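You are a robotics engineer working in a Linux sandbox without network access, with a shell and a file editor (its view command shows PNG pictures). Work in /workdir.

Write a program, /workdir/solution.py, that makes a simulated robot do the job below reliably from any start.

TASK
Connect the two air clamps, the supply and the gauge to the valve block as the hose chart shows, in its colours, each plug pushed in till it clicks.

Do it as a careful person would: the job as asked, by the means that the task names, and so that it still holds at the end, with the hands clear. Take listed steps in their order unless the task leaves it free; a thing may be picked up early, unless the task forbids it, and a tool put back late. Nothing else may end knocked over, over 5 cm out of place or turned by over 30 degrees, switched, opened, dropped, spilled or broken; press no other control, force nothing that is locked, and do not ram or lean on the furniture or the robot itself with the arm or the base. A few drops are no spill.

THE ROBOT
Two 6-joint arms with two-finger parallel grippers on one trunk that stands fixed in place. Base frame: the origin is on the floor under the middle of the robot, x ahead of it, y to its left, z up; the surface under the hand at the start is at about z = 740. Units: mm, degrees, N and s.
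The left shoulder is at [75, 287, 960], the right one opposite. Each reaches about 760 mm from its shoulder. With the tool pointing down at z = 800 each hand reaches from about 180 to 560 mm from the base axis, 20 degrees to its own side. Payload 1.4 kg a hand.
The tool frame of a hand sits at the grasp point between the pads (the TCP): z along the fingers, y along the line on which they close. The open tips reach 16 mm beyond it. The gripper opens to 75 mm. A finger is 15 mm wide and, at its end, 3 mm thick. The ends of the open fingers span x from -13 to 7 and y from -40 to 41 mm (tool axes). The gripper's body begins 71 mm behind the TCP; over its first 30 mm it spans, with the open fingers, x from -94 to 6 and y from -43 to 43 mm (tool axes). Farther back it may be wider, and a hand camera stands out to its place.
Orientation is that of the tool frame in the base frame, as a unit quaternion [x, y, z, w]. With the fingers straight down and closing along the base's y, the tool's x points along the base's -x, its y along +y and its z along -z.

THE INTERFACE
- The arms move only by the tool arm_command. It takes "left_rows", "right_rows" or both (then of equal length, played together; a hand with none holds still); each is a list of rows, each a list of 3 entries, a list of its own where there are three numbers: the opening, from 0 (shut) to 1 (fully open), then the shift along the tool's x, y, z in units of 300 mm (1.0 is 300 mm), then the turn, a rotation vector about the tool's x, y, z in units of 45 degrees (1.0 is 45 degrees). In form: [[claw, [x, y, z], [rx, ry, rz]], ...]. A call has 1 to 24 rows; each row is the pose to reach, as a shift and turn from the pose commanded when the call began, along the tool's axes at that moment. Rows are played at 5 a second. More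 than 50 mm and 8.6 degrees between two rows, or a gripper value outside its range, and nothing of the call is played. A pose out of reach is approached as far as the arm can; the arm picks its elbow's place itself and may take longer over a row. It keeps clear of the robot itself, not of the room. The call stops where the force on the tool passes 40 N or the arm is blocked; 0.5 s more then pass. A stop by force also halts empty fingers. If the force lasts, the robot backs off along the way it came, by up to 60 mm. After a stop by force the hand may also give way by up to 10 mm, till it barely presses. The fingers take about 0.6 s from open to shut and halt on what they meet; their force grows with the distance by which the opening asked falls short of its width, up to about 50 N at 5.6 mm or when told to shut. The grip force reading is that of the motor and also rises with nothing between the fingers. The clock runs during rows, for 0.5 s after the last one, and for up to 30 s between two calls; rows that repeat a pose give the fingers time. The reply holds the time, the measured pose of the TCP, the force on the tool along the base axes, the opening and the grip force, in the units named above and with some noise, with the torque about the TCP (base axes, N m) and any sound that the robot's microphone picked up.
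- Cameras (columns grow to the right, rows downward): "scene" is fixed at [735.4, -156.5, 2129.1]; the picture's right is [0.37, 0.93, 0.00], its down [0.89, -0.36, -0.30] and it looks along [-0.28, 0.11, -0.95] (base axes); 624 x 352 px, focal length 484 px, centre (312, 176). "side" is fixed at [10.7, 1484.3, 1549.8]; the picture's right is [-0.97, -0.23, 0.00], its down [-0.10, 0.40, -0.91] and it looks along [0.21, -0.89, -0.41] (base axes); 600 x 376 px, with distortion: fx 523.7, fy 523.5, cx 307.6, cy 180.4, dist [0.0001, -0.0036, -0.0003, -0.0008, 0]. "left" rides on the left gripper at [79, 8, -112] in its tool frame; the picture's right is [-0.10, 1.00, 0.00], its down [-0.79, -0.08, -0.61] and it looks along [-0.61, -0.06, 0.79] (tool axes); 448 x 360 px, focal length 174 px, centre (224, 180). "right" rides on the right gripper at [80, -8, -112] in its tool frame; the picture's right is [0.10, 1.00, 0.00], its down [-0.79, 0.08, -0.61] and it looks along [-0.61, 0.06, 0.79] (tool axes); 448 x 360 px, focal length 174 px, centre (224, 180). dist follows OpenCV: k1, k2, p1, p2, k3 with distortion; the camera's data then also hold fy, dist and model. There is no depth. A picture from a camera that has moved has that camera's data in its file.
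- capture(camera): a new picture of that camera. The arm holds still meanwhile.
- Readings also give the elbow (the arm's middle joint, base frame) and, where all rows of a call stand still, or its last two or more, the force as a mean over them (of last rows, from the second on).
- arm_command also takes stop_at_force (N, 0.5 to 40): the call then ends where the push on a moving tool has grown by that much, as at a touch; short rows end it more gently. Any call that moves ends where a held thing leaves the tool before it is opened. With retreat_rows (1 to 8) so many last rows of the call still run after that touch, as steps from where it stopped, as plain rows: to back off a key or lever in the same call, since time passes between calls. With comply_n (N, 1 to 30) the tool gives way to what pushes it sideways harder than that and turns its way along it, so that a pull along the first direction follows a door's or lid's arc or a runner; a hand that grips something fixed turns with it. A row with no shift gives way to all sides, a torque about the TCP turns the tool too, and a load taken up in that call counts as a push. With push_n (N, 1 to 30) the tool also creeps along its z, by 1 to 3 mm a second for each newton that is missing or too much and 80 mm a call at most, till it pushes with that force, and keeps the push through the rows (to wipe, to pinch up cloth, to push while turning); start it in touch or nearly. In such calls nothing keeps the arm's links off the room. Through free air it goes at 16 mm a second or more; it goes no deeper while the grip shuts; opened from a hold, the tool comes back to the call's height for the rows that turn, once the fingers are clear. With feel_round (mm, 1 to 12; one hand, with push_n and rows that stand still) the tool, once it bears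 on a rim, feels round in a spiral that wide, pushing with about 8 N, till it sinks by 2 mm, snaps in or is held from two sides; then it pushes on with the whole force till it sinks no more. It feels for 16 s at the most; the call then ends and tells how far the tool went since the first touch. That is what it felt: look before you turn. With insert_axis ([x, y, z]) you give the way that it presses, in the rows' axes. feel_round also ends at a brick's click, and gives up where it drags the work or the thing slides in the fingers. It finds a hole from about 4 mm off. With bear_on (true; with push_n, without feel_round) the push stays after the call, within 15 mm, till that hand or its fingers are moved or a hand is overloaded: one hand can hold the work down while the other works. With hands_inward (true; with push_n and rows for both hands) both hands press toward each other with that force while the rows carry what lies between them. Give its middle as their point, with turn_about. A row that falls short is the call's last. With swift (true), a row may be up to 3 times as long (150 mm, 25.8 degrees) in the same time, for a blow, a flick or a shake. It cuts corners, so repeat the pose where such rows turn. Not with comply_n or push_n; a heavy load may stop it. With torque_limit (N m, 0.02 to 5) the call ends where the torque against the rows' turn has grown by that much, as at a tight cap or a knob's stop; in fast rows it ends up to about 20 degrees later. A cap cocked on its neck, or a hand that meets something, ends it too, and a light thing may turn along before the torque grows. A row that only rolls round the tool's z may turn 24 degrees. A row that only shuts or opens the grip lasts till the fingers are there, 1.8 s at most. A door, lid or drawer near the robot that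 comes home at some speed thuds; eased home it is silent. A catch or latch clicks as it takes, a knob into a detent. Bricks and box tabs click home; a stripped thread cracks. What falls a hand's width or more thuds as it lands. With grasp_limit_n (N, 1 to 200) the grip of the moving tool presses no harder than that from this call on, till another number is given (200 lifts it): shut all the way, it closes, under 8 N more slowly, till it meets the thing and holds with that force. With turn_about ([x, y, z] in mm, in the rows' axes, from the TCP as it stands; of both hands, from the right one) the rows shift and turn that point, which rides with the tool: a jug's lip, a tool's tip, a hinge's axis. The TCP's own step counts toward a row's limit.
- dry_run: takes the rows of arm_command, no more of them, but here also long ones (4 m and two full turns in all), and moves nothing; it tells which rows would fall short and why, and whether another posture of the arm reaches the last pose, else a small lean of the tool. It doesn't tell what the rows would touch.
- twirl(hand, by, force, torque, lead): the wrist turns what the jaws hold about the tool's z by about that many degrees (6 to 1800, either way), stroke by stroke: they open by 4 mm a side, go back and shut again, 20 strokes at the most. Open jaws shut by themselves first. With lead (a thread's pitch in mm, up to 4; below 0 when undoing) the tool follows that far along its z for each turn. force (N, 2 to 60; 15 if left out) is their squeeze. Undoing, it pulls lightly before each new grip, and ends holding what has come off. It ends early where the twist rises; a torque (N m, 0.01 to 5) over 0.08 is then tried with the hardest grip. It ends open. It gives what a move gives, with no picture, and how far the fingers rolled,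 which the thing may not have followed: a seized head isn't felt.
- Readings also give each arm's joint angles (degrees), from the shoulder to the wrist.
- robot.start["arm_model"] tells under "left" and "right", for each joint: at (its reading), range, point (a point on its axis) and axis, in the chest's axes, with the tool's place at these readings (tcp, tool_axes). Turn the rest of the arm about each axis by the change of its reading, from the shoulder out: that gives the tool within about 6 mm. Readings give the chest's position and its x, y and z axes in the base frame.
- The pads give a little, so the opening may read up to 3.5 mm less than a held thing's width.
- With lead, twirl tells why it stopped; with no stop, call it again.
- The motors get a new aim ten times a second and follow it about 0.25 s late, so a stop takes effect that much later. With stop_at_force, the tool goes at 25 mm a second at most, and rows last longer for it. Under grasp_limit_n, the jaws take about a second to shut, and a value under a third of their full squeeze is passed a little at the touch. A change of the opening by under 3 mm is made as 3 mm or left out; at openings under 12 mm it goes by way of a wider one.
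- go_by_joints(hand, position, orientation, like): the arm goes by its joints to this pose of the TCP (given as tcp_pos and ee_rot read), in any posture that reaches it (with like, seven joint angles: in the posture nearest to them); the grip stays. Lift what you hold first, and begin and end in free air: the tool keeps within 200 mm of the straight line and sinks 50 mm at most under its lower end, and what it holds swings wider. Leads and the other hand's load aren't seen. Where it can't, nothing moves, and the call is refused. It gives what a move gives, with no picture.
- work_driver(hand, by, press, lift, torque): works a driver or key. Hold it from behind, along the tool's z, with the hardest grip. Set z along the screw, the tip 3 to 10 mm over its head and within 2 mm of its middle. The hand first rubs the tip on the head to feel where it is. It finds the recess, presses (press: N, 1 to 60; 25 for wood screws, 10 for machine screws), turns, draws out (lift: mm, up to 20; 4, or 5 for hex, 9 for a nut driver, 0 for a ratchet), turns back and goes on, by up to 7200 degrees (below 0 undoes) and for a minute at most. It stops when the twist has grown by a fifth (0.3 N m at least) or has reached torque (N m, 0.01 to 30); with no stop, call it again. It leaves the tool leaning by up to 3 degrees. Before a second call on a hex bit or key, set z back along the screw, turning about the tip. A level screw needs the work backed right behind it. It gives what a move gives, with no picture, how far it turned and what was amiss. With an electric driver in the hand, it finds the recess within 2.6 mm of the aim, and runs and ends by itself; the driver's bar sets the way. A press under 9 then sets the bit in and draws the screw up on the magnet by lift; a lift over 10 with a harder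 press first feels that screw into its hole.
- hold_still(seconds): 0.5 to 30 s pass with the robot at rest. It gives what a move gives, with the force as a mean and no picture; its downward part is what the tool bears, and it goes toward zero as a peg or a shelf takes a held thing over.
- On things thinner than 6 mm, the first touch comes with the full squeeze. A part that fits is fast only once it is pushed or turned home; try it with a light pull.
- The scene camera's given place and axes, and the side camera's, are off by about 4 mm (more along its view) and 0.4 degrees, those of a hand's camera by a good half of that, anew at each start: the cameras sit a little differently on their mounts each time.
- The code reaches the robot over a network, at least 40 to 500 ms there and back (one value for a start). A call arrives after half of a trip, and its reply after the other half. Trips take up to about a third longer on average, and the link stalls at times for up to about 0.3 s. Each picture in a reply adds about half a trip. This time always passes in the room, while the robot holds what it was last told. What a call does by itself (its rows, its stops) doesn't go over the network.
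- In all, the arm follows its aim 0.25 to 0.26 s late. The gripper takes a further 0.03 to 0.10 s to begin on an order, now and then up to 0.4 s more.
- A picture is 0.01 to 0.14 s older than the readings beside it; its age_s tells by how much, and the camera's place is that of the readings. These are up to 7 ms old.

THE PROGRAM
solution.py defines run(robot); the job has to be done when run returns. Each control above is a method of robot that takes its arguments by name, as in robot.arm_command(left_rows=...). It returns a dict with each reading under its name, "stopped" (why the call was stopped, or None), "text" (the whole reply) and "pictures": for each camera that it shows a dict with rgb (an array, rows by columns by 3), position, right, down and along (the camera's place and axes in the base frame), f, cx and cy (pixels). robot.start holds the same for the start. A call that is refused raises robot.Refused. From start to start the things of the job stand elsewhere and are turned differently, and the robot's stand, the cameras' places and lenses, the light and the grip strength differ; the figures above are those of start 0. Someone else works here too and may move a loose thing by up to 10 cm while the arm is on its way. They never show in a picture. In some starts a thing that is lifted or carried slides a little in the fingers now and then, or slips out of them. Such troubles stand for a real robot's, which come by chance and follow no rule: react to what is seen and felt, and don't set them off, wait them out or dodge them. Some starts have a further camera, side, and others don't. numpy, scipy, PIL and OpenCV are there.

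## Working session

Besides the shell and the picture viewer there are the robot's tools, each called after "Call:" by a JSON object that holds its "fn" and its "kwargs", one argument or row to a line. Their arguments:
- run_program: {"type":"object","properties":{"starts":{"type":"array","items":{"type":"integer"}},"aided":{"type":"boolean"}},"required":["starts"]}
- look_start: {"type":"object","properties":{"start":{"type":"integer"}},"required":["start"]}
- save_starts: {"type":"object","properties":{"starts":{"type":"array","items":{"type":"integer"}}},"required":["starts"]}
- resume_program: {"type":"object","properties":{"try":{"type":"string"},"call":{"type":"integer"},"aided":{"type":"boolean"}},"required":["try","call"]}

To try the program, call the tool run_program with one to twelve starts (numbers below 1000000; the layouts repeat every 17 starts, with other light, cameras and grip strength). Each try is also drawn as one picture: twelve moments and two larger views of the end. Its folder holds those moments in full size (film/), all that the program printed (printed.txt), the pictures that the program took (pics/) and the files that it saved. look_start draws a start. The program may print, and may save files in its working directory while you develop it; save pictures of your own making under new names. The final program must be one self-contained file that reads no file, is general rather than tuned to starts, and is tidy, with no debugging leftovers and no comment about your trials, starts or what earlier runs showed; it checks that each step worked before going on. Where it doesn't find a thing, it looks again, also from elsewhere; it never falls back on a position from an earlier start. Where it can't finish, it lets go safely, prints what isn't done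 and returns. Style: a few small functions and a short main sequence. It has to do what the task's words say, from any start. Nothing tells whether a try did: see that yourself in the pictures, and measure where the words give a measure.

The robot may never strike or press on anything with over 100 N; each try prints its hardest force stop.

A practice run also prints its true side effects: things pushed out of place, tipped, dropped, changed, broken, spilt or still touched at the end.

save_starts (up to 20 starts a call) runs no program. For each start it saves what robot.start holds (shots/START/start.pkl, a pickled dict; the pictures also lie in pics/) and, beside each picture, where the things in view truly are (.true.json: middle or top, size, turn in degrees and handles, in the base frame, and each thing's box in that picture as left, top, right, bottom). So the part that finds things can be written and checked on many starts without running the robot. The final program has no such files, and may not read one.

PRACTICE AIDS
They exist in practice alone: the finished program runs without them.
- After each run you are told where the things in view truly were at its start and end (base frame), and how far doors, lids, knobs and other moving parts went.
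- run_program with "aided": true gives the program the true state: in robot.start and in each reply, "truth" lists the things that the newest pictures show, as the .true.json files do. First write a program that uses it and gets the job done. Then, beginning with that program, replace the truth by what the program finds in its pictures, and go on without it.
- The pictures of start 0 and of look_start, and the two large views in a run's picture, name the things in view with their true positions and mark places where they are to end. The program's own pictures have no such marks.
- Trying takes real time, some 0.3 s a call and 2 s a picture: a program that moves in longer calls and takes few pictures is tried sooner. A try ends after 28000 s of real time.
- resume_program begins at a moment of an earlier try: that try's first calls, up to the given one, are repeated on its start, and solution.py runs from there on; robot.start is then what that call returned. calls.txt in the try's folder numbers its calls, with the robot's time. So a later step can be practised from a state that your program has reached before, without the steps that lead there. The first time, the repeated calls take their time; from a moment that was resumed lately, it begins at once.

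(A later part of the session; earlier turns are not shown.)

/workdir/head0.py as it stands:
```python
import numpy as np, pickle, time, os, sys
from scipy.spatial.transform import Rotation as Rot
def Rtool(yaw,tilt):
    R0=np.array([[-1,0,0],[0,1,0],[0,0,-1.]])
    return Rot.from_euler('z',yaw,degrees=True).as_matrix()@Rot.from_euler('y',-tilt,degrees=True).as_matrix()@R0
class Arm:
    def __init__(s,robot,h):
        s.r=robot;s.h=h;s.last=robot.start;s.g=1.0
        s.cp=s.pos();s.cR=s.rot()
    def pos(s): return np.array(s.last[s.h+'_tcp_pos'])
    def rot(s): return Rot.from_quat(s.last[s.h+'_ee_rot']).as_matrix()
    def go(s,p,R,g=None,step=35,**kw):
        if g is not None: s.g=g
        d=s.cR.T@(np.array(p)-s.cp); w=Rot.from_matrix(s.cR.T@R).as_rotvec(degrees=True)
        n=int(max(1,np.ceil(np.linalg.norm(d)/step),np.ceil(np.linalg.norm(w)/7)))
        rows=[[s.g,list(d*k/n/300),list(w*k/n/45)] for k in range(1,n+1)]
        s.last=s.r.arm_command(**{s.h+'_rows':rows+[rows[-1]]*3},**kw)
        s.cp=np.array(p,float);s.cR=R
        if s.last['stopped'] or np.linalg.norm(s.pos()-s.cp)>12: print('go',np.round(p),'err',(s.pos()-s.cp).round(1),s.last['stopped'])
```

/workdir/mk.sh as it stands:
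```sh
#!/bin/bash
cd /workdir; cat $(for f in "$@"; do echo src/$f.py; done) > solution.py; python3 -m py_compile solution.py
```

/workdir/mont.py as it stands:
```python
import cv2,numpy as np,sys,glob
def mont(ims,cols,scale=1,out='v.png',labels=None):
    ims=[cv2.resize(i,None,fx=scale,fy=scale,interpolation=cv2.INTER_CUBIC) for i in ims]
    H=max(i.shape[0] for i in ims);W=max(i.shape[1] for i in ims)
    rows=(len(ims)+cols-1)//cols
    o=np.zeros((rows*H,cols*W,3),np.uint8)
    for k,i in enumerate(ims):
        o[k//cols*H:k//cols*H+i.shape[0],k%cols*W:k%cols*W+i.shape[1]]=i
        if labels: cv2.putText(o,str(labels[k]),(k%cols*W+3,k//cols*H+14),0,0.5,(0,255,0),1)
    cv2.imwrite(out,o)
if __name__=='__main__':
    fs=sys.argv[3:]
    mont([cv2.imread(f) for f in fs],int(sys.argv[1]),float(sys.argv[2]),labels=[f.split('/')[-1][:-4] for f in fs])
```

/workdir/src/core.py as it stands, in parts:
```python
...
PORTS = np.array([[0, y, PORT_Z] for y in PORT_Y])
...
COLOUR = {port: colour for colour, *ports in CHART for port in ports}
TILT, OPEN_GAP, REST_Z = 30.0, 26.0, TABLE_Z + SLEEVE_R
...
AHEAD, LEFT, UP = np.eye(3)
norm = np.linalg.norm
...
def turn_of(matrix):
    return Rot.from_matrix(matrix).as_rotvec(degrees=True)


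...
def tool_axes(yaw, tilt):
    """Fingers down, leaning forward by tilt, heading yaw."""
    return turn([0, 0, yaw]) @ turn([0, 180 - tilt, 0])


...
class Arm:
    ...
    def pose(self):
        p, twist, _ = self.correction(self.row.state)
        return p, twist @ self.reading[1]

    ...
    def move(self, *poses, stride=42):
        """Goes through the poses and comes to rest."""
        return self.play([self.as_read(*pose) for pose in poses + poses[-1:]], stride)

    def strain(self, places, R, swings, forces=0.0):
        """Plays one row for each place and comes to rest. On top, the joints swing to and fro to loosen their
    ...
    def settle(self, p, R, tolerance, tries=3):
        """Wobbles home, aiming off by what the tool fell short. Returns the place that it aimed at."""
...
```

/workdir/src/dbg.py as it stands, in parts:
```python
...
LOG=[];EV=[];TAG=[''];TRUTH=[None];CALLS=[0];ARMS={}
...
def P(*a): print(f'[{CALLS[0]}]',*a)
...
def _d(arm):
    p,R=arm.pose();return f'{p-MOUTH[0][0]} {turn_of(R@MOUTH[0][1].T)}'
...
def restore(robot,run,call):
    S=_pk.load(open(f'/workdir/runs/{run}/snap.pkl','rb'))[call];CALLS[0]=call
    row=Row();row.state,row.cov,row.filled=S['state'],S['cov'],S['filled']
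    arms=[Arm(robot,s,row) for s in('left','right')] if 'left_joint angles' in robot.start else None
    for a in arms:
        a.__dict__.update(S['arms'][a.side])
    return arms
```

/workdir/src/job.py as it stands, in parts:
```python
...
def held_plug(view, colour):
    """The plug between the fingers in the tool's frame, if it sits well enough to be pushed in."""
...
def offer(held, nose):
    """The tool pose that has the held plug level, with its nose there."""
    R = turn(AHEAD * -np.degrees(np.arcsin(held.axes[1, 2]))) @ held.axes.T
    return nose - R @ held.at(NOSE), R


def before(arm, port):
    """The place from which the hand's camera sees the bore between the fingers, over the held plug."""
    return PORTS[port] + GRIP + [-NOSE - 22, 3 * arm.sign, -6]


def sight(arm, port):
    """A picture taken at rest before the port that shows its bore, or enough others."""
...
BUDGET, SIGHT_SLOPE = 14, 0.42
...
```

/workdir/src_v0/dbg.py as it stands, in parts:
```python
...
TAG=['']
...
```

View /workdir/v.png

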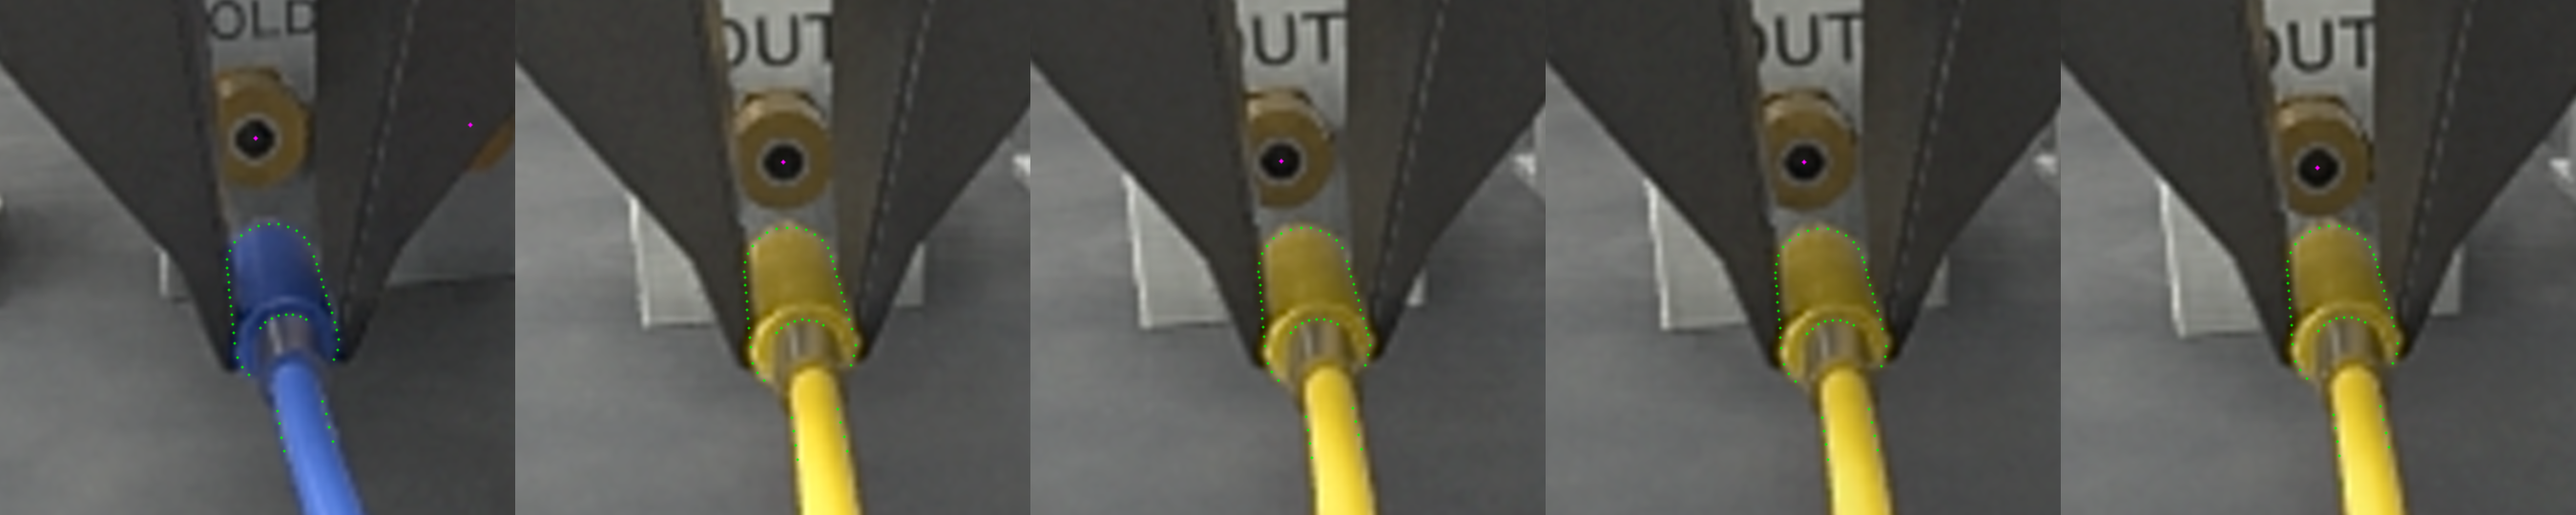

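```bash
cd /workdir && cat >> src/dbg.py <<'EOF'
def truth_of(arm,colour,origin,port):
    r=arm.robot.capture(camera=arm.side);m=np.r_[origin,0]+PORTS[port]
    t=min((t for t in r['truth'] if t['name']==colour+' hose plug'),key=lambda t:norm(np.array(t['centre'])-m))
    LOG.append(dict(pic=r['pictures'][arm.side]))
    return f"TRUE nose {np.array(t['centre'])+[26,0,0]-m} yaw {t['yaw']+90} tilt {t['tilt']} pic {len(LOG)-1}"
EOF
cat > src/e9.py <<'EOF'
def main(robot):
    arms=restore(robot,'031_start1',42);arm=arms[0];port=0;TAG[0]='insert'
    T=lambda:P('     ',truth_of(arm,'yellow',(486,49.5),0))
    advance = np.r_[np.linspace(-5, 5, 14), np.linspace(6, 11, 4), [11] * 6]
    feed = np.c_[advance, 0 * advance, -SIGHT_SLOPE * np.minimum(advance, 2)]
    for dz in (0,-1.5,-3,1.5):
        held = held_plug(sight(arm, port), COLOUR[port])
        mouth, R = offer(held, PORTS[port] + dz * UP)
        aim, arm.clicked = arm.settle(mouth + feed[0], R, 0.9) - feed[0], False
        T()
        arm.strain(aim + feed, R, 0.6, np.interp(np.arange(24), [13, 16, 19, 20, 23], [0, 3, 11, 11, 0]))
        T()
        arm.strain(aim + np.outer(np.linspace(0, -30, 9), AHEAD), R, 0.6)
EOF
./mk.sh core plug plan job dbg e9
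```

```text
(no output)
```

Call:
{"fn": "resume_program", "kwargs": {
  "try": "031_start1",
  "call": 42,
  "aided": true
}}

```text
start 1: the program ran to its end; ended at 198 s after 36 calls; force stops 0; side effects: wj hose yellow a is still touched; picture: runs/035_start1/film.png
truly, at the start (base frame, mm): yellow clamp hose middle [247.0, 288.0, 744.0]; yellow hose plug middle [354.0, 349.0, 747.0], turned -83.0 degrees; yellow hose plug middle [365.0, 254.0, 747.0], turned -83.0 degrees; blue clamp hose middle [327.0, 181.0, 744.0]; blue hose plug middle [442.0, 223.0, 747.0], turned -93.0 degrees; blue hose plug middle [437.0, 127.0, 747.0], turned -93.0 degrees; red clamp hose middle [262.0, 101.0, 746.0]; red hose plug middle [369.0, 163.0, 748.0], turned -81.0 degrees; red hose plug middle [379.0, 66.0, 747.0], turned -84.0 degrees; red clamp hose middle [249.0, 36.0, 746.0]; red hose plug middle [352.0, 102.0, 747.0], turned -79.0 degrees; red hose plug middle [368.0, 9.0, 747.0], turned -81.0 degrees; blue clamp hose middle [313.0, -124.0, 746.0]; blue hose plug middle [429.0, -99.0, 747.0], turned -102.0 degrees; blue hose plug middle [421.0, -179.0, 747.0], turned -95.0 degrees; white clamp hose middle [305.0, -174.0, 744.0]
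truly, at the end (base frame, mm): yellow clamp hose middle [303.0, 347.0, 758.0]; yellow hose plug middle [428.0, 395.0, 788.0], turned -90.0 degrees; yellow hose plug middle [387.0, 238.0, 748.0], turned -122.0 degrees; blue clamp hose middle [348.0, 227.0, 757.0]; blue hose plug middle [474.0, 292.0, 785.0], turned -90.0 degrees; blue hose plug middle [437.0, 125.0, 748.0], turned -108.0 degrees; red clamp hose middle [262.0, 104.0, 744.0]; red hose plug middle [369.0, 171.0, 748.0], turned -81.0 degrees; red hose plug middle [379.0, 67.0, 747.0], turned -83.0 degrees; red clamp hose middle [249.0, 38.0, 746.0]; red hose plug middle [353.0, 103.0, 748.0], turned -81.0 degrees; red hose plug middle [368.0, 9.0, 748.0], turned -80.0 degrees; blue clamp hose middle [313.0, -124.0, 746.0]; blue hose plug middle [429.0, -99.0, 747.0], turned -102.0 degrees; blue hose plug middle [421.0, -179.0, 747.0], turned -95.0 degrees; white clamp hose middle [305.0, -174.0, 744.0]
[43]    wob 19 [ 0.7 -0.1 -0.1]
[44]   held [ 14.4  -2.8 -10.9] [ 0.0 -0.6 -0.8] w 13.3 ports [0, 2, 3] pic 0
[45]    wob 19 [-0.5  1.2  0.0]
[46]    wob 19 [ 0.9  1.0  1.6]
[47]    wob 19 [ 0.8 -0.2  1.6]
[48]       TRUE nose [-9.0 -1.5  3.7] yaw 0.0 tilt 90 pic 1
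[49]    push 11 [ 4.6  0.7 -0.9] [ 0.4  0.6 -0.0]
[50]       TRUE nose [ 0.0  1.5 -0.3] yaw 0.0 tilt 89 pic 2
[51]    wob 9 [ 1.9 -0.4  1.3]
[52]    wob 19 [ 0.1  0.2  0.1]
[53]   held [ 14.4  -2.7 -10.9] [-0.0 -0.3 -0.7] w 13.3 ports [0, 2, 3] pic 3
[54]    wob 19 [ 1.3  1.4  1.2]
[55]    wob 19 [-1.0 -0.5 -0.2]
[56]    wob 19 [-0.1 -0.0  0.1]
[57]       TRUE nose [-8.0  0.5  1.7] yaw 0.0 tilt 90 pic 4
[58]    push 11 [ 4.1  1.2 -0.9] [ 0.0  0.8 -0.1]
[59]       TRUE nose [ 0.0  2.5 -1.3] yaw 0.0 tilt 90 pic 5
[60]    wob 9 [ 0.4 -1.0 -0.5]
[61]    wob 19 [-0.2 -0.2  0.3]
[62]   held [ 14.8  -2.7 -11.2] [-0.0 -1.0 -0.2] w 13.5 ports [0, 2, 3] pic 6
[63]    wob 19 [-0.2  0.8 -0.6]
[64]    wob 19 [ 0.6  0.3  0.5]
[65]    wob 19 [ 1.0  0.2  0.0]
[66]       TRUE nose [-8.0  0.5 -0.3] yaw 0.0 tilt 90 pic 7
[67]    push 11 [ 4.2  1.3 -1.0] [ 0.4  0.7  0.1]
[68]       TRUE nose [ 0.0  3.5 -2.3] yaw 0.0 tilt 89 pic 8
[69]    wob 9 [ 0.8 -0.7 -0.6]
[70]    wob 19 [ 0.2  0.5 -1.0]
[71]   held [ 14.5  -2.9 -11.1] [ 0.0 -0.9 -0.5] w 13.3 ports [0, 2, 3] pic 9
[72]    wob 19 [ 1.0  1.3  1.2]
[73]    wob 19 [-0.5 -0.1 -0.4]
[74]    wob 19 [-0.1 -0.7 -0.8]
[75]       TRUE nose [-7.0 -1.5  4.7] yaw 0.0 tilt 90 pic 10
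[76]    push 11 [ 4.0  0.9 -0.3] [ 0.0  1.1  0.0]
[77]       TRUE nose [ 0.0  2.5  1.7] yaw 0.0 tilt 89 pic 11
[78]    wob 9 [ 0.9 -0.9 -0.5]
FILLED [1] cpu 3
```

```bash
cd /workdir && grep -l feel_round src/*.py src_v0/*.py src_v1/*.py runs/*/solution.py dev.py head0.py; sed -n '/^def insert/,/^def /p' src_v1/job.py; grep -n "insert\|push\|held" runs/026_start1/printed.txt | head -70
```

```text
runs/007_start0/solution.py
def insert(arm, colour, port):
    """Lines the held plug up with the bore, pushes it home and tries it with a light pull."""
    for aside in (0, 0, 1.2, -1.2):
        held = held_plug(arm, colour)
        if held is None:
            return False
        mouth, R = offer(held, PORTS[port] + aside * LEFT)
        aim = arm.settle(mouth - 4 * AHEAD, R, 1) + 4 * AHEAD
        for advance in (3, 8):
            arm.wobble(aim + advance * AHEAD, R)
        if arm.pose()[0][0] - mouth[0] > 3:
            for force in (PUSH_N, PUSH_N + 3):
                arm.press(aim + 12 * AHEAD, R, force)
                home = arm.pose()[0]
                arm.press(np.r_[home[0], aim[1:]], R, -PULL_N, 5)
                if arm.pose()[0][0] > max(home[0] - 3, mouth[0] + 11):
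                    return True
                break
        arm.move((mouth + [-22, 0, -3], R))
        arm.wobble(mouth + [-22, 0, -3], R)
    return False


def let_go(arm):
12:[33]   held (array([ 10.8,  -2.8, -11.4]), array([-0.0, -0.8,  0.2])) w 13.5 ports [0, 1, 3, 4, 5, 6, 7] pic 12
22:[43]   held (array([ 10.8,  -2.9, -12.2]), array([ 0.0,  8.3, -0.7])) w 13.5 ports [0, 1, 3, 4, 5, 6] pic 13
30:[50]  insert red 2 True
42:[72]   held (array([ 13.7,  -3.2, -13.2]), array([ 0.0, -0.9, -1.1])) w 13.5 ports [1, 3, 6, 7, 8, 9] pic 20
52:[82]   held (array([ 12.8,  -2.6, -13.5]), array([-0.0, -0.8, -1.2])) w 13.5 ports [1, 5, 6, 7, 8] pic 21
62:[92]   held (array([ 11.4,  -2.6, -13.0]), array([ 0.0, -0.6, -1.4])) w 13.5 ports [1, 3, 4, 5, 6, 7, 8] pic 22
71:[99]  insert red 4 True
82:[118]   held (array([ 12.7,  -3.2, -11.6]), array([ 0.0, -1.4, -1.2])) w 13.5 ports [0, 1, 3] pic 28
92:[128]   held (array([ 11.3,  -3.2, -11.3]), array([ 0.0,  1.5, -0.6])) w 13.5 ports [0, 1, 3] pic 29
99:[136]   held (array([ 12.8,  -3.0, -11.5]), array([-0.0,  1.0, -0.7])) w 13.5 ports [0, 1, 3] pic 30
109:[146]   held (array([ 12.5,  -3.0, -11.6]), array([ 0.0,  1.2, -0.9])) w 13.5 ports [0, 1, 3] pic 31
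119:[155]  insert yellow 0 False
129:[178]   held (array([ 10.5,  -2.9, -11.0]), array([ 0.0, -0.5, -0.9])) w 13.5 ports [0, 1, 3] pic 38
139:[188]   held (array([ 10.4,  -3.0, -10.8]), array([ 0.0, -1.1, -0.5])) w 13.5 ports [1, 3] pic 39
146:[196]   held (array([ 11.8,  -2.9, -10.9]), array([ 0.0, -1.4, -0.7])) w 13.5 ports [0, 1, 3] pic 40
156:[206]   held (array([ 11.8,  -2.7, -11.0]), array([-0.0, -1.4, -0.6])) w 13.5 ports [0, 1, 3] pic 41
166:[215]  insert yellow 0 False
177:[237]   held (array([  7.4,  -2.8, -11.8]), array([ 0.0,  0.2, -1.4])) w 13.5 ports [0, 1, 3] pic 48
187:[247]   held (array([  9.3,  -3.3, -12.3]), array([ 0.0, -0.7, -0.6])) w 13.5 ports [0, 1, 3] pic 49
198:[257]   held (array([  6.6,  -2.8, -11.6]), array([-0.0,  4.5, -0.9])) w 13.5 ports [0, 1, 3] pic 50
205:[265]   held (array([  7.2,  -2.8, -11.9]), array([-0.0,  4.7, -0.7])) w 13.5 ports [0, 1, 3] pic 51
213:[271]  insert yellow 0 True
223:[288]   held (array([ 13.9,  -2.7, -14.1]), array([ 0.0, -0.8,  1.8])) w 13.3 ports [3, 5, 6] pic 56
232:[295]  insert blue 1 True
267:[357]   held (array([ 16.2,   1.6, -11.1]), array([ 0.0, -3.8, -0.2])) w 13.3 ports [5, 6, 7, 8, 9, 10, 11] pic 75
277:[367]   held (array([11.6,  1.1, -9.3]), array([ 0.0, -2.4, -0.1])) w 13.3 ports [5, 6, 7, 8, 9, 11] pic 76
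287:[377]   held (array([ 16.5,   1.8, -11.7]), array([-0.0,  3.3,  0.5])) w 13.5 ports [6, 7, 8, 10, 11] pic 77
295:[384]  insert blue 9 True
305:[401]   held (array([ 12.1,   1.1, -12.8]), array([-0.0, -1.0,  0.9])) w 13.5 ports [3, 5, 8, 10] pic 82
314:[408]  insert blue 7 True
345:[466]   held (array([ 10.4,   1.5, -11.9]), array([-0.0,  0.6, -1.4])) w 13.3 ports [5, 6, 8, 10, 11] pic 99
352:[471]  insert red 10 True
380:[521]   held (array([  6.2,   1.3, -11.6]), array([-0.0, -0.5,  0.6])) w 13.5 ports [3, 6, 8] pic 114
389:[531]   held (array([ 10.0,   1.6, -13.4]), array([-0.0, -2.9,  1.7])) w 13.5 ports [3, 8] pic 115
399:[541]   held (array([  6.6,   1.5, -11.8]), array([-0.0, -1.6,  2.0])) w 13.5 ports [3, 5, 8] pic 116
409:[551]   held (array([  8.2,   1.3, -12.3]), array([ 0.0, -3.6,  1.3])) w 13.5 ports [3, 5, 8] pic 117
419:[560]  insert red 6 False
456:[644]   held (array([ 16.7,  -2.5, -17.7]), array([ 0.0, 11.8, -0.2])) w 13.5 ports [5, 6, 8] pic 144
463:[652]   held None w 13.3 ports [5, 6] pic 145
464:[652]  insert yellow 3 False
472:[670]   held (array([ 11.2,  -3.1, -11.0]), array([-0.0, -1.8, -2.5])) w 13.5 ports [5, 6, 8] pic 150
479:[678]   held (array([ 11.1,  -3.0, -10.8]), array([ 0.0, -2.2, -2.7])) w 13.5 ports [5, 6, 8] pic 151
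486:[686]   held (array([ 10.3,  -3.0, -11.0]), array([ 0.0, -1.7, -2.8])) w 13.5 ports [5, 6, 8] pic 152
493:[694]   held (array([ 10.4,  -2.9, -10.8]), array([-0.0, -1.7, -2.6])) w 13.5 ports [5, 6, 8] pic 153
500:[701]  insert yellow 3 False
514:[732]   held (array([ 13.2,  -3.1, -12.5]), array([-0.0, -1.0, -2.3])) w 13.5 ports [3, 5, 6, 8] pic 162
523:[741]   held (array([ 11.4,  -3.1, -11.5]), array([-0.0, -0.4, -2.2])) w 13.5 ports [5, 6, 8] pic 163
533:[751]   held (array([ 11.5,  -2.9, -11.5]), array([ 0.0, -0.5, -2.2])) w 13.5 ports [5, 6, 8] pic 164
543:[761]   held (array([ 11.2,  -2.7, -11.4]), array([-0.0, -0.7, -2.4])) w 13.5 ports [5, 6, 8] pic 165
553:[770]  insert yellow 3 False
596:[843]   held (array([ 13.3,   1.2, -15.4]), array([-0.0, -1.7,  0.3])) w 12.7 ports [8, 11] pic 187
603:[851]   held (array([ 12.0,   1.0, -14.5]), array([ 0.0, -0.8,  0.5])) w 12.7 ports [8, 11] pic 188
610:[859]   held (array([ 13.5,   1.4, -15.3]), array([-0.0, -1.3,  0.8])) w 12.7 ports [8] pic 189
620:[869]   held (array([ 12.5,   1.1, -15.9]), array([-0.0,  0.9,  0.4])) w 12.5 ports [8, 11] pic 190
627:[876]  insert white 11 False
```

```bash
cd /workdir && grep -n -B8 -A6 feel_round runs/007_start0/solution.py | tail -50; tail -40 runs/007_start0/printed.txt | cut -c1-260
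```

```text
282-    cell.state=L[-1]['state'];cell.cov*=0.001;a.slack=L[-1]['slack'];a.oriented=True
283-    port=cell.ports()[1];R=tool_axes(cell.yaw,TILT);d=heading(cell.yaw)
284-    p0=port+[0,0,9]
285-    show(a,'',p0,R)
286-    for back in (34,28,24):
287-        a.play(a.path(p0-d*back,R)*3);show(a,f'{back}',p0,R);extra(a)
288-    a.look()
289-    for i in range(3):
290:        a.reply=robot.arm_command(left_rows=[[0,[0,0,0],[0,0,0]]]*10,push_n=15,feel_round=4,insert_axis=list(R.T@d))
291-        show(a,'feel',p0,R);extra(a);a.look()
292-    dump()
 59.2 [-41.3  -1.2  -0.5] [ 0.1  0.2 -0.2] [ 0.0  0.8 -0.4] 13.3 
34 60.4 [-33.0  -1.5   4.1] [-0.3 -0.7  0.1] [-5.1  0.1  1.1] 13.3 
    [] ['stopped', 'text', 'pictures']
28 61.6 [-27.4  -0.9   4.1] [-0.2 -0.7  0.1] [-4.0  0.7  0.3] 13.3 
    [] ['stopped', 'text', 'pictures']
24 62.9 [-24.5  -0.0   3.4] [-0.1 -0.5  0.1] [-4.4  0.9  0.9] 13.3 
    [] ['stopped', 'text', 'pictures']
feel 75.9 [-17.8   0.9   5.3] [ 2.2 15.3 -1.1] [ 0.4 -1.0  1.1] 13.3 stopped in row 10 (left hand): it sank and bears again, or is held from two sides; the commanded pose is now the measured one
    ['the left tool went since the first touch: [5.6, 0.0, 0.7]', 'stopped in row 10 (left hand): it sank and bears again, or is held from two sides; the commanded pose is now the measured one'] ['stopped', 'text', 'the left tool went since the first touch', '
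feel 94.9 [-19.7  -1.3  12.0] [ 6.5 26.4 -1.3] [-15.7   7.8   4.9] 13.3 
    ['the left tool went since the first touch: [-2.2, 1.5, 6.6]'] ['stopped', 'text', 'the left tool went since the first touch', 'pictures']
feel 112.2 [-18.6   0.5  16.1] [ 7.6 28.4 -1.2] [-16.6   4.4   0.1] 13.3 
    ['the left tool went since the first touch: [0.8, -1.8, 3.2]'] ['stopped', 'text', 'the left tool went since the first touch', 'pictures']
```

```bash
cd /workdir && cat > src/e9.py <<'EOF'
def main(robot):
    arms=restore(robot,'031_start1',42);arm=arms[0];port=0;TAG[0]='insert'
    T=lambda:P('     ',_d(arm),truth_of(arm,'yellow',(486,49.5),0),np.round(arm.angles-A0,2).tolist())
    advance = np.r_[np.linspace(-5, 5, 14), np.linspace(6, 11, 4), [11] * 6]
    feed = np.c_[advance, 0 * advance, -SIGHT_SLOPE * np.minimum(advance, 2)]
    play=arm.play
    def slow(poses,stride=42):
        for k in range(0,len(poses),2):
            play(poses[k:k+2],stride);T()
    for sw in (0.6,1.0,0.2):
        held = held_plug(sight(arm, port), COLOUR[port])
        mouth, R = offer(held, PORTS[port])
        aim, arm.clicked = arm.settle(mouth + feed[0], R, 0.9) - feed[0], False
        A0=arm.angles.copy();T()
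        arm.play=slow
        arm.strain(aim + feed, R, sw, np.interp(np.arange(24), [13, 16, 19, 20, 23], [0, 3, 11, 11, 0]))
        arm.play=play
        arm.strain(aim + np.outer(np.linspace(0, -30, 9), AHEAD), R, 0.6)
EOF
./mk.sh core plug plan job dbg e9
```

```text
(no output)
```

Call:
{"fn": "resume_program", "kwargs": {
  "try": "031_start1",
  "call": 42,
  "aided": true
}}

```text
start 1: the program ran to its end; ended at 207 s after 93 calls; force stops 0; side effects: wj hose yellow a is still touched; picture: runs/036_start1/film.png
truly, at the start (base frame, mm): yellow clamp hose middle [247.0, 288.0, 744.0]; yellow hose plug middle [354.0, 349.0, 747.0], turned -83.0 degrees; yellow hose plug middle [365.0, 254.0, 747.0], turned -83.0 degrees; blue clamp hose middle [327.0, 181.0, 744.0]; blue hose plug middle [442.0, 223.0, 747.0], turned -93.0 degrees; blue hose plug middle [437.0, 127.0, 747.0], turned -93.0 degrees; red clamp hose middle [262.0, 101.0, 746.0]; red hose plug middle [369.0, 163.0, 748.0], turned -81.0 degrees; red hose plug middle [379.0, 66.0, 747.0], turned -84.0 degrees; red clamp hose middle [249.0, 36.0, 746.0]; red hose plug middle [352.0, 102.0, 747.0], turned -79.0 degrees; red hose plug middle [368.0, 9.0, 747.0], turned -81.0 degrees; blue clamp hose middle [313.0, -124.0, 746.0]; blue hose plug middle [429.0, -99.0, 747.0], turned -102.0 degrees; blue hose plug middle [421.0, -179.0, 747.0], turned -95.0 degrees; white clamp hose middle [305.0, -174.0, 744.0]
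truly, at the end (base frame, mm): yellow clamp hose middle [302.0, 345.0, 756.0]; yellow hose plug middle [427.0, 391.0, 784.0], turned -90.0 degrees; yellow hose plug middle [387.0, 239.0, 748.0], turned -121.0 degrees; blue clamp hose middle [348.0, 227.0, 757.0]; blue hose plug middle [474.0, 292.0, 785.0], turned -90.0 degrees; blue hose plug middle [437.0, 125.0, 748.0], turned -108.0 degrees; red clamp hose middle [262.0, 104.0, 744.0]; red hose plug middle [369.0, 171.0, 748.0], turned -81.0 degrees; red hose plug middle [379.0, 67.0, 747.0], turned -83.0 degrees; red clamp hose middle [249.0, 38.0, 746.0]; red hose plug middle [353.0, 103.0, 748.0], turned -81.0 degrees; red hose plug middle [368.0, 9.0, 748.0], turned -80.0 degrees; blue clamp hose middle [313.0, -124.0, 746.0]; blue hose plug middle [429.0, -99.0, 747.0], turned -102.0 degrees; blue hose plug middle [421.0, -179.0, 747.0], turned -95.0 degrees; white clamp hose middle [305.0, -174.0, 744.0]
[99]       [11.9 -1.4 -1.0] [-0.6  0.1 -0.8] TRUE nose [ 8.0 -0.5 -0.3] yaw -1.0 tilt 90 pic 25 [0.8, 3.3, -4.3, 1.0, -0.4, 0.3]
[101]       [14.4 -2.6 -0.7] [-0.5 -0.1 -0.3] TRUE nose [ 8.0 -0.5 -0.3] yaw 0.0 tilt 90 pic 26 [1.1, 3.4, -4.5, 0.8, 0.0, 1.0]
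[103]       [11.7 -0.2 -0.7] [-0.4  0.3  0.1] TRUE nose [ 8.0 -0.5 -0.3] yaw 0.0 tilt 90 pic 27 [0.8, 3.4, -4.5, 1.3, 0.2, 0.9]
[103]    push 11 [11.7 -0.2 -0.7] [-0.4  0.3  0.1]
[104]    wob 9 [ 2.5 -1.4  0.6]
[105]    wob 19 [-0.8 -1.6 -0.4]
[106]   held [ 14.7  -2.8 -10.9] [ 0.0  0.2 -0.8] w 13.3 ports [0, 2, 3] pic 28
[107]    wob 19 [ 2.2  1.9  0.3]
[108]    wob 19 [ 2.3  1.0  1.3]
[109]    wob 19 [ 0.9  0.4  0.9]
[110]       [-6.4 -0.6  1.7] [ 0.2 -0.4 -0.1] TRUE nose [-9.0 -1.5  2.7] yaw 0.0 tilt 91 pic 29 [0.0, 0.0, 0.0, 0.0, 0.0, 0.0]
[112]       [-4.1 -0.4  2.0] [ 0.3 -0.5 -0.2] TRUE nose [-6.0  0.5  3.7] yaw 0.0 tilt 91 pic 30 [0.2, 0.2, -0.3, -0.1, 0.4, 0.1]
[114]       [-3.6  1.3  3.0] [ 0.2 -0.5 -0.1] TRUE nose [-7.0 -0.5  3.7] yaw 0.0 tilt 91 pic 31 [-0.1, 0.2, -0.7, 0.3, 0.1, -0.1]
[116]       [ 1.4  1.3  1.6] [ 0.5 -0.6 -0.1] TRUE nose [-2.0  1.5  3.7] yaw 0.0 tilt 91 pic 32 [0.2, 1.1, -1.6, 0.2, 0.5, 0.1]
[118]       [ 0.1  1.8  2.2] [ 0.4 -0.5 -0.0] TRUE nose [-3.0  1.5  2.7] yaw 0.0 tilt 91 pic 33 [0.0, 1.0, -1.5, 0.3, 0.3, 0.0]
[120]       [ 3.0  1.3 -0.6] [ 0.4 -0.4 -0.1] TRUE nose [-1.0  1.5  1.7] yaw 0.0 tilt 91 pic 34 [0.2, 1.8, -2.1, 0.1, 0.4, 0.1]
[122]       [ 2.9  2.0  0.5] [ 0.3 -0.5 -0.2] TRUE nose [-1.0  1.5  1.7] yaw 0.0 tilt 91 pic 35 [0.1, 1.7, -2.2, 0.3, 0.2, 0.0]
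[124]       [ 4.1  1.3 -1.8] [ 0.3 -0.1 -0.1] TRUE nose [ 0.0  2.5 -0.3] yaw 0.0 tilt 90 pic 36 [0.3, 2.3, -2.5, 0.3, 0.4, 0.2]
[126]       [ 4.3  1.3 -0.6] [ 0.2 -0.3 -0.2] TRUE nose [ 0.0  1.5 -0.3] yaw 0.0 tilt 90 pic 37 [0.2, 2.2, -2.6, 0.5, 0.2, 0.1]
[128]       [ 5.9  0.3 -0.4] [-0.2  0.5 -0.2] TRUE nose [ 0.0  1.5  0.7] yaw 1.0 tilt 89 pic 38 [0.4, 2.7, -3.8, 1.9, 0.3, 0.4]
[129]    ! ['row 2 (left hand): the arm was blocked']
[130]       [ 4.7  1.3 -0.4] [-0.1  0.7 -0.0] TRUE nose [ 0.0  1.5 -0.3] yaw 1.0 tilt 89 pic 39 [0.3, 2.6, -3.9, 2.3, 0.4, 0.2]
[132]       [ 6.7 -0.0  0.1] [-0.2  0.4  0.2] TRUE nose [ 0.0  1.5  0.7] yaw 1.0 tilt 89 pic 40 [0.5, 2.7, -3.9, 1.9, 0.4, 0.8]
[134]       [ 4.5  0.5 -1.0] [-0.2  0.8  0.3] TRUE nose [ 0.0  1.5 -0.3] yaw 1.0 tilt 89 pic 41 [0.4, 2.7, -3.9, 2.3, 0.6, 0.8]
[134]    push 11 [ 4.5  0.5 -1.0] [-0.2  0.8  0.3]
[135]    wob 9 [ 0.9 -2.4 -1.1]
FILLED [1] cpu 3
```

```bash
cd /workdir && cat runs/036*/printed.txt
```

```text
[43]    wob 19 [ 0.8 -0.4  0.0]
[44]   held [ 14.5  -2.7 -10.9] [ 0.0 -0.5 -1.1] w 13.3 ports [0, 2, 3] pic 0
[45]    wob 19 [-1.1  1.4 -0.6]
[46]    wob 19 [ 0.1  0.7  0.7]
[47]    wob 19 [-0.8  0.1  0.1]
[48]       [-5.9 -0.5  1.6] [ 0.0  0.2 -0.2] TRUE nose [-10.0  -1.5   2.7] yaw 0.0 tilt 90 pic 1 [0.0, 0.0, 0.0, 0.0, 0.0, 0.0]
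[50]       [-2.0 -0.0  2.8] [ 0.4 -0.2 -0.3] TRUE nose [-6.0  0.5  4.7] yaw 0.0 tilt 90 pic 2 [0.3, 0.3, -0.6, -0.2, 0.4, 0.1]
[52]       [-5.9  0.2  1.4] [ 0.0  0.3 -0.2] TRUE nose [-10.0  -2.5   1.7] yaw 0.0 tilt 90 pic 3 [-0.1, 0.1, -0.1, 0.0, 0.0, -0.1]
[54]       [ 3.2  1.1  2.7] [ 0.4 -0.4 -0.4] TRUE nose [-1.0  1.5  4.7] yaw 0.0 tilt 90 pic 4 [0.3, 1.1, -1.7, -0.2, 0.3, 0.0]
[56]       [-1.2  1.5  1.0] [ 0.0  0.1 -0.2] TRUE nose [-5.0 -0.5  1.7] yaw 0.0 tilt 90 pic 5 [-0.1, 0.9, -1.2, 0.2, 0.0, -0.1]
[58]       [ 4.2  1.8 -0.1] [ 0.5  0.1 -0.2] TRUE nose [ 0.0  2.5  1.7] yaw 0.0 tilt 90 pic 6 [0.3, 1.9, -2.3, 0.1, 0.6, 0.1]
[60]       [ 0.4  1.4 -1.1] [-0.2  0.4 -0.3] TRUE nose [-3.0 -0.5 -0.3] yaw 0.0 tilt 90 pic 7 [-0.1, 1.7, -1.8, 0.4, -0.2, -0.1]
[62]       [ 4.9  0.1 -1.7] [ 0.2  0.4 -0.2] TRUE nose [ 1.0  0.5  0.7] yaw 0.0 tilt 90 pic 8 [0.5, 2.4, -2.7, 0.4, 0.4, 0.3]
[64]       [ 6.2  0.4 -0.2] [-0.2 -0.0 -0.3] TRUE nose [ 2.0 -0.5  0.7] yaw 0.0 tilt 89 pic 9 [0.3, 2.2, -2.9, 0.5, -0.2, 0.3]
[66]       [10.4 -1.4 -0.8] [-0.2  0.1 -0.4] TRUE nose [ 5.0 -0.5 -0.3] yaw 0.0 tilt 89 pic 10 [0.8, 3.0, -3.9, 0.7, 0.1, 0.6]
[67]    ! ['row 2 (left hand): the arm was blocked']
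[68]       [10.6 -0.5 -0.5] [-0.0  0.1 -0.7] TRUE nose [ 6.0 -0.5  0.7] yaw 0.0 tilt 89 pic 11 [0.7, 3.0, -4.0, 0.9, 0.0, 0.2]
[70]       [14.4 -1.7 -0.7] [-0.1 -0.7 -0.5] TRUE nose [ 8.0 -0.5 -0.3] yaw 0.0 tilt 89 pic 12 [0.9, 3.3, -4.0, -0.2, 0.0, 0.7]
[72]       [12.2  0.0 -1.2] [-0.0 -0.1 -0.3] TRUE nose [ 8.0 -0.5 -0.3] yaw 0.0 tilt 89 pic 13 [0.7, 3.2, -4.0, 0.3, 0.1, 0.6]
[72]    push 11 [12.2  0.0 -1.2] [-0.0 -0.1 -0.3]
[73]    wob 9 [-0.6 -2.3 -1.1]
[74]    wob 19 [-0.2 -0.9 -0.3]
[75]   held [ 14.2  -2.7 -10.8] [ 0.0  0.7 -0.4] w 13.5 ports [0, 2, 3] pic 14
[76]    wob 19 [-1.5  0.1 -2.2]
[77]    wob 19 [-0.4 -0.6 -1.2]
[78]    wob 19 [-1.7 -0.7 -1.8]
[79]       [-6.3 -0.1  1.4] [-0.2  0.3  0.1] TRUE nose [-9.0 -0.5  2.7] yaw 0.0 tilt 90 pic 15 [0.0, 0.0, 0.0, 0.0, 0.0, 0.0]
[81]       [ 1.4  1.2  2.6] [ 0.3 -0.3  0.0] TRUE nose [-2.0  2.5  3.7] yaw 0.0 tilt 91 pic 16 [0.3, 0.9, -1.3, -0.2, 0.5, 0.2]
[83]       [-6.2 -0.8  1.6] [-0.6  0.4 -0.4] TRUE nose [-9.0 -1.5  1.7] yaw -1.0 tilt 90 pic 17 [-0.2, 0.1, -0.2, 0.5, -0.6, -0.3]
[85]       [ 3.7  2.1  0.1] [ 0.4  0.3  0.2] TRUE nose [ 0.0  3.5  0.7] yaw 0.0 tilt 90 pic 18 [0.4, 1.8, -2.2, 0.3, 0.8, 0.3]
[87]       [-5.5 -1.2 -1.0] [-0.7  0.7 -0.3] TRUE nose [-9.0 -2.5 -0.3] yaw 0.0 tilt 90 pic 19 [0.0, 0.8, -0.7, 0.6, -0.4, -0.1]
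[89]       [ 3.7  1.9 -2.2] [ 0.1  0.7  0.1] TRUE nose [ 0.0  3.5 -1.3] yaw 0.0 tilt 90 pic 20 [0.4, 2.4, -2.6, 0.5, 0.7, 0.3]
[91]       [-2.8 -1.1 -1.0] [-0.6  0.8 -0.4] TRUE nose [-6.0 -2.5 -1.3] yaw 0.0 tilt 90 pic 21 [0.2, 1.3, -1.4, 0.9, -0.4, -0.1]
[93]       [ 5.9 -1.2 -2.0] [-0.4  0.8 -0.1] TRUE nose [ 2.0 -0.5 -0.3] yaw 0.0 tilt 90 pic 22 [0.8, 2.7, -3.2, 1.1, 0.3, 0.6]
[95]       [ 5.3  0.1  0.5] [-0.5  0.4 -0.5] TRUE nose [ 2.0 -0.5  0.7] yaw -1.0 tilt 90 pic 23 [0.3, 2.2, -3.1, 1.2, -0.3, 0.0]
[97]       [13.2 -2.6 -0.8] [-0.2  0.3 -0.2] TRUE nose [ 8.0 -0.5 -0.3] yaw 0.0 tilt 90 pic 24 [1.3, 3.4, -4.5, 1.0, 0.5, 0.9]
[98]    ! ['row 2 (left hand): the arm was blocked']
[99]       [11.9 -1.4 -1.0] [-0.6  0.1 -0.8] TRUE nose [ 8.0 -0.5 -0.3] yaw -1.0 tilt 90 pic 25 [0.8, 3.3, -4.3, 1.0, -0.4, 0.3]
[101]       [14.4 -2.6 -0.7] [-0.5 -0.1 -0.3] TRUE nose [ 8.0 -0.5 -0.3] yaw 0.0 tilt 90 pic 26 [1.1, 3.4, -4.5, 0.8, 0.0, 1.0]
[103]       [11.7 -0.2 -0.7] [-0.4  0.3  0.1] TRUE nose [ 8.0 -0.5 -0.3] yaw 0.0 tilt 90 pic 27 [0.8, 3.4, -4.5, 1.3, 0.2, 0.9]
[103]    push 11 [11.7 -0.2 -0.7] [-0.4  0.3  0.1]
[104]    wob 9 [ 2.5 -1.4  0.6]
[105]    wob 19 [-0.8 -1.6 -0.4]
[106]   held [ 14.7  -2.8 -10.9] [ 0.0  0.2 -0.8] w 13.3 ports [0, 2, 3] pic 28
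[107]    wob 19 [ 2.2  1.9  0.3]
[108]    wob 19 [ 2.3  1.0  1.3]
[109]    wob 19 [ 0.9  0.4  0.9]
[110]       [-6.4 -0.6  1.7] [ 0.2 -0.4 -0.1] TRUE nose [-9.0 -1.5  2.7] yaw 0.0 tilt 91 pic 29 [0.0, 0.0, 0.0, 0.0, 0.0, 0.0]
[112]       [-4.1 -0.4  2.0] [ 0.3 -0.5 -0.2] TRUE nose [-6.0  0.5  3.7] yaw 0.0 tilt 91 pic 30 [0.2, 0.2, -0.3, -0.1, 0.4, 0.1]
[114]       [-3.6  1.3  3.0] [ 0.2 -0.5 -0.1] TRUE nose [-7.0 -0.5  3.7] yaw 0.0 tilt 91 pic 31 [-0.1, 0.2, -0.7, 0.3, 0.1, -0.1]
[116]       [ 1.4  1.3  1.6] [ 0.5 -0.6 -0.1] TRUE nose [-2.0  1.5  3.7] yaw 0.0 tilt 91 pic 32 [0.2, 1.1, -1.6, 0.2, 0.5, 0.1]
[118]       [ 0.1  1.8  2.2] [ 0.4 -0.5 -0.0] TRUE nose [-3.0  1.5  2.7] yaw 0.0 tilt 91 pic 33 [0.0, 1.0, -1.5, 0.3, 0.3, 0.0]
[120]       [ 3.0  1.3 -0.6] [ 0.4 -0.4 -0.1] TRUE nose [-1.0  1.5  1.7] yaw 0.0 tilt 91 pic 34 [0.2, 1.8, -2.1, 0.1, 0.4, 0.1]
[122]       [ 2.9  2.0  0.5] [ 0.3 -0.5 -0.2] TRUE nose [-1.0  1.5  1.7] yaw 0.0 tilt 91 pic 35 [0.1, 1.7, -2.2, 0.3, 0.2, 0.0]
[124]       [ 4.1  1.3 -1.8] [ 0.3 -0.1 -0.1] TRUE nose [ 0.0  2.5 -0.3] yaw 0.0 tilt 90 pic 36 [0.3, 2.3, -2.5, 0.3, 0.4, 0.2]
[126]       [ 4.3  1.3 -0.6] [ 0.2 -0.3 -0.2] TRUE nose [ 0.0  1.5 -0.3] yaw 0.0 tilt 90 pic 37 [0.2, 2.2, -2.6, 0.5, 0.2, 0.1]
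[128]       [ 5.9  0.3 -0.4] [-0.2  0.5 -0.2] TRUE nose [ 0.0  1.5  0.7] yaw 1.0 tilt 89 pic 38 [0.4, 2.7, -3.8, 1.9, 0.3, 0.4]
[129]    ! ['row 2 (left hand): the arm was blocked']
[130]       [ 4.7  1.3 -0.4] [-0.1  0.7 -0.0] TRUE nose [ 0.0  1.5 -0.3] yaw 1.0 tilt 89 pic 39 [0.3, 2.6, -3.9, 2.3, 0.4, 0.2]
[132]       [ 6.7 -0.0  0.1] [-0.2  0.4  0.2] TRUE nose [ 0.0  1.5  0.7] yaw 1.0 tilt 89 pic 40 [0.5, 2.7, -3.9, 1.9, 0.4, 0.8]
[134]       [ 4.5  0.5 -1.0] [-0.2  0.8  0.3] TRUE nose [ 0.0  1.5 -0.3] yaw 1.0 tilt 89 pic 41 [0.4, 2.7, -3.9, 2.3, 0.6, 0.8]
[134]    push 11 [ 4.5  0.5 -1.0] [-0.2  0.8  0.3]
[135]    wob 9 [ 0.9 -2.4 -1.1]
FILLED [1] cpu 3
```

```bash
cd /workdir
cat > src/e9.py <<'EOF'
def seek(arm,aim,R,radius,light,sw):
    k=np.arange(48)
    advance=np.interp(k,[0,7,36,42],[-5,4,4,10])
    spiral=np.interp(k,[9,36,41],[0,radius,0])*np.exp(2j*np.pi*k/14)
    feed=np.c_[advance,spiral.real,spiral.imag-SIGHT_SLOPE*np.minimum(advance,2)]
    arm.strain(aim+feed,R,sw,np.interp(k,[6,10,36,39,42,44,47],[0,light,light,3,11,11,0]))
def main(robot):
    arms=restore(robot,'031_start1',42);arm=arms[0];TAG[0]='insert'
    global P
    PP=P;P=lambda *a:None
    for port in (0,2,4,6):
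        if port:
            goal=before(arm,port);p,R=arm.pose();arm.move((np.r_[goal[0]-25,p[1],830],R),(np.r_[goal[0]-25,goal[1],830],R),(goal,R),stride=20)
        held = held_plug(sight(arm, port), 'yellow')
        for var in ((4,1,.8),(6,2,.8)):
            out=[]
            for off in ((0,0),(2,0),(-2,0),(0,2),(0,-2)):
                mouth, R = offer(held, PORTS[port]+np.r_[0,off])
                start=np.array([-7,0,7*SIGHT_SLOPE])
                aim = arm.settle(mouth + start, R, 1,1) - start
                seek(arm,aim,R,*var)
                d=arm.pose()[0]-mouth+np.r_[0,off]
                out.append(f'{off}{d}')
                arm.strain(aim + np.outer(np.linspace(0, -30, 9), AHEAD), R, 0.6,np.interp(np.arange(9),[0,2,4],[0,-9*(d[0]>7),0]))
            PP(port,var,*out)
            held = held_plug(sight(arm, port), 'yellow') or held
            PP('held',tool_axes(0,TILT)@held.centre,turn_of(tool_axes(0,TILT)@held.axes),arm.width)
EOF
./mk.sh core plug plan job dbg e9
```

```text
(no output)
```

Call:
{"fn": "resume_program", "kwargs": {
  "try": "031_start1",
  "call": 42
}}

```text
start 1: the program ran to its end; ended at 887 s after 187 calls; force stops 0; side effects: wj hose yellow a is still touched; picture: runs/037_start1/film.png
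truly, at the start (base frame, mm): yellow clamp hose middle [247.0, 288.0, 744.0]; yellow hose plug middle [354.0, 349.0, 747.0], turned -83.0 degrees; yellow hose plug middle [365.0, 254.0, 747.0], turned -83.0 degrees; blue clamp hose middle [327.0, 181.0, 744.0]; blue hose plug middle [442.0, 223.0, 747.0], turned -93.0 degrees; blue hose plug middle [437.0, 127.0, 747.0], turned -93.0 degrees; red clamp hose middle [262.0, 101.0, 746.0]; red hose plug middle [369.0, 163.0, 748.0], turned -81.0 degrees; red hose plug middle [379.0, 66.0, 747.0], turned -84.0 degrees; red clamp hose middle [249.0, 36.0, 746.0]; red hose plug middle [352.0, 102.0, 747.0], turned -79.0 degrees; red hose plug middle [368.0, 9.0, 747.0], turned -81.0 degrees; blue clamp hose middle [313.0, -124.0, 746.0]; blue hose plug middle [429.0, -99.0, 747.0], turned -102.0 degrees; blue hose plug middle [421.0, -179.0, 747.0], turned -95.0 degrees; white clamp hose middle [305.0, -174.0, 744.0]
truly, at the end (base frame, mm): yellow clamp hose middle [323.0, 114.0, 771.0]; yellow hose plug middle [431.0, 29.0, 777.0], turned -90.0 degrees; yellow hose plug middle [422.0, 199.0, 749.0], turned 108.0 degrees; blue clamp hose middle [354.0, 215.0, 760.0]; blue hose plug middle [474.0, 292.0, 785.0], turned -89.0 degrees; blue hose plug middle [449.0, 116.0, 748.0], turned -107.0 degrees; red clamp hose middle [266.0, 100.0, 745.0]; red hose plug middle [379.0, 153.0, 749.0], turned -83.0 degrees; red hose plug middle [379.0, 67.0, 748.0], turned -83.0 degrees; red clamp hose middle [249.0, 38.0, 746.0]; red hose plug middle [353.0, 103.0, 748.0], turned -81.0 degrees; red hose plug middle [368.0, 9.0, 748.0], turned -80.0 degrees; blue clamp hose middle [313.0, -124.0, 746.0]; blue hose plug middle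 [429.0, -99.0, 747.0], turned -102.0 degrees; blue hose plug middle [421.0, -179.0, 747.0], turned -95.0 degrees; white clamp hose middle [305.0, -174.0, 744.0]
[64] 0 (4, 1, 0.8) (0, 0)[11.9 -0.2 -1.7] (2, 0)[11.5  1.5 -1.4] (-2, 0)[ 4.3 -3.9 -1.3] (0, 2)[ 4.3 -0.7  1.3] (0, -2)[11.7 -0.0 -1.8]
[66] held [ 14.5  -3.1 -11.1] [ 0.0 -0.0 -0.4] 13.5
[86] 0 (6, 2, 0.8) (0, 0)[11.5 -0.5 -1.5] (2, 0)[11.6  0.0 -1.8] (-2, 0)[11.6 -1.6 -1.8] (0, 2)[11.4 -0.5 -0.9] (0, -2)[11.3  0.1 -0.9]
[88] held [ 14.5  -2.7 -11.1] [-0.0  1.2 -0.6] 13.5
[111] 2 (4, 1, 0.8) (0, 0)[12.7 -0.3 -1.5] (2, 0)[ 4.9  3.3 -1.7] (-2, 0)[ 4.7 -2.4 -2.7] (0, 2)[ 8.6  0.3 -1.6] (0, -2)[12.1 -0.9 -2.3]
[113] held [ 13.9  -2.9 -10.8] [-0.0  2.0 -1.2] 13.5
[133] 2 (6, 2, 0.8) (0, 0)[12.4  0.1 -1.5] (2, 0)[12.8  0.6 -1.2] (-2, 0)[ 4.6 -2.9 -2.8] (0, 2)[12.2 -0.1 -0.8] (0, -2)[12.7 -0.2 -1.3]
[135] held [ 14.5  -2.7 -11.5] [-0.0  3.1 -1.1] 13.5
[158] 4 (4, 1, 0.8) (0, 0)[ 6.2  1.0  0.8] (2, 0)[ 6.1  2.6  0.8] (-2, 0)[13.8 -1.1 -1.6] (0, 2)[ 6.3 -0.2  1.1] (0, -2)[13.6 -1.0 -2.4]
[160] held [ 14.6  -2.7 -11.4] [-0.0  3.4 -1.7] 13.5
[180] 4 (6, 2, 0.8) (0, 0)[ 6.1 -1.1  1.2] (2, 0)[13.7 -0.3 -1.8] (-2, 0)[ 5.8 -2.2 -1.9] (0, 2)[13.0 -0.7 -1.5] (0, -2)[14.0 -0.6 -2.1]
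[182] held [ 15.1  -2.5 -11.8] [ 0.0  4.0 -1.7] 13.5
[205] 6 (4, 1, 0.8) (0, 0)[ 5.9  0.8  0.9] (2, 0)[ 6.2  4.0  0.3] (-2, 0)[13.6 -1.9 -1.8] (0, 2)[ 6.2  3.3  1.3] (0, -2)[ 6.5  2.4 -1.2]
[207] held [ 14.7  -3.2 -11.9] [ 0.0  3.3 -1.9] 13.5
[227] 6 (6, 2, 0.8) (0, 0)[ 6.9 -0.1  1.4] (2, 0)[ 7.0  4.3 -0.2] (-2, 0)[ 7.3 -3.7  2.4] (0, 2)[ 6.8  0.5  1.8] (0, -2)[14.4 -0.9 -2.0]
[229] held [ 14.7  -2.9 -11.8] [-0.0  3.8 -1.6] 13.5
FILLED [1] cpu 8
```

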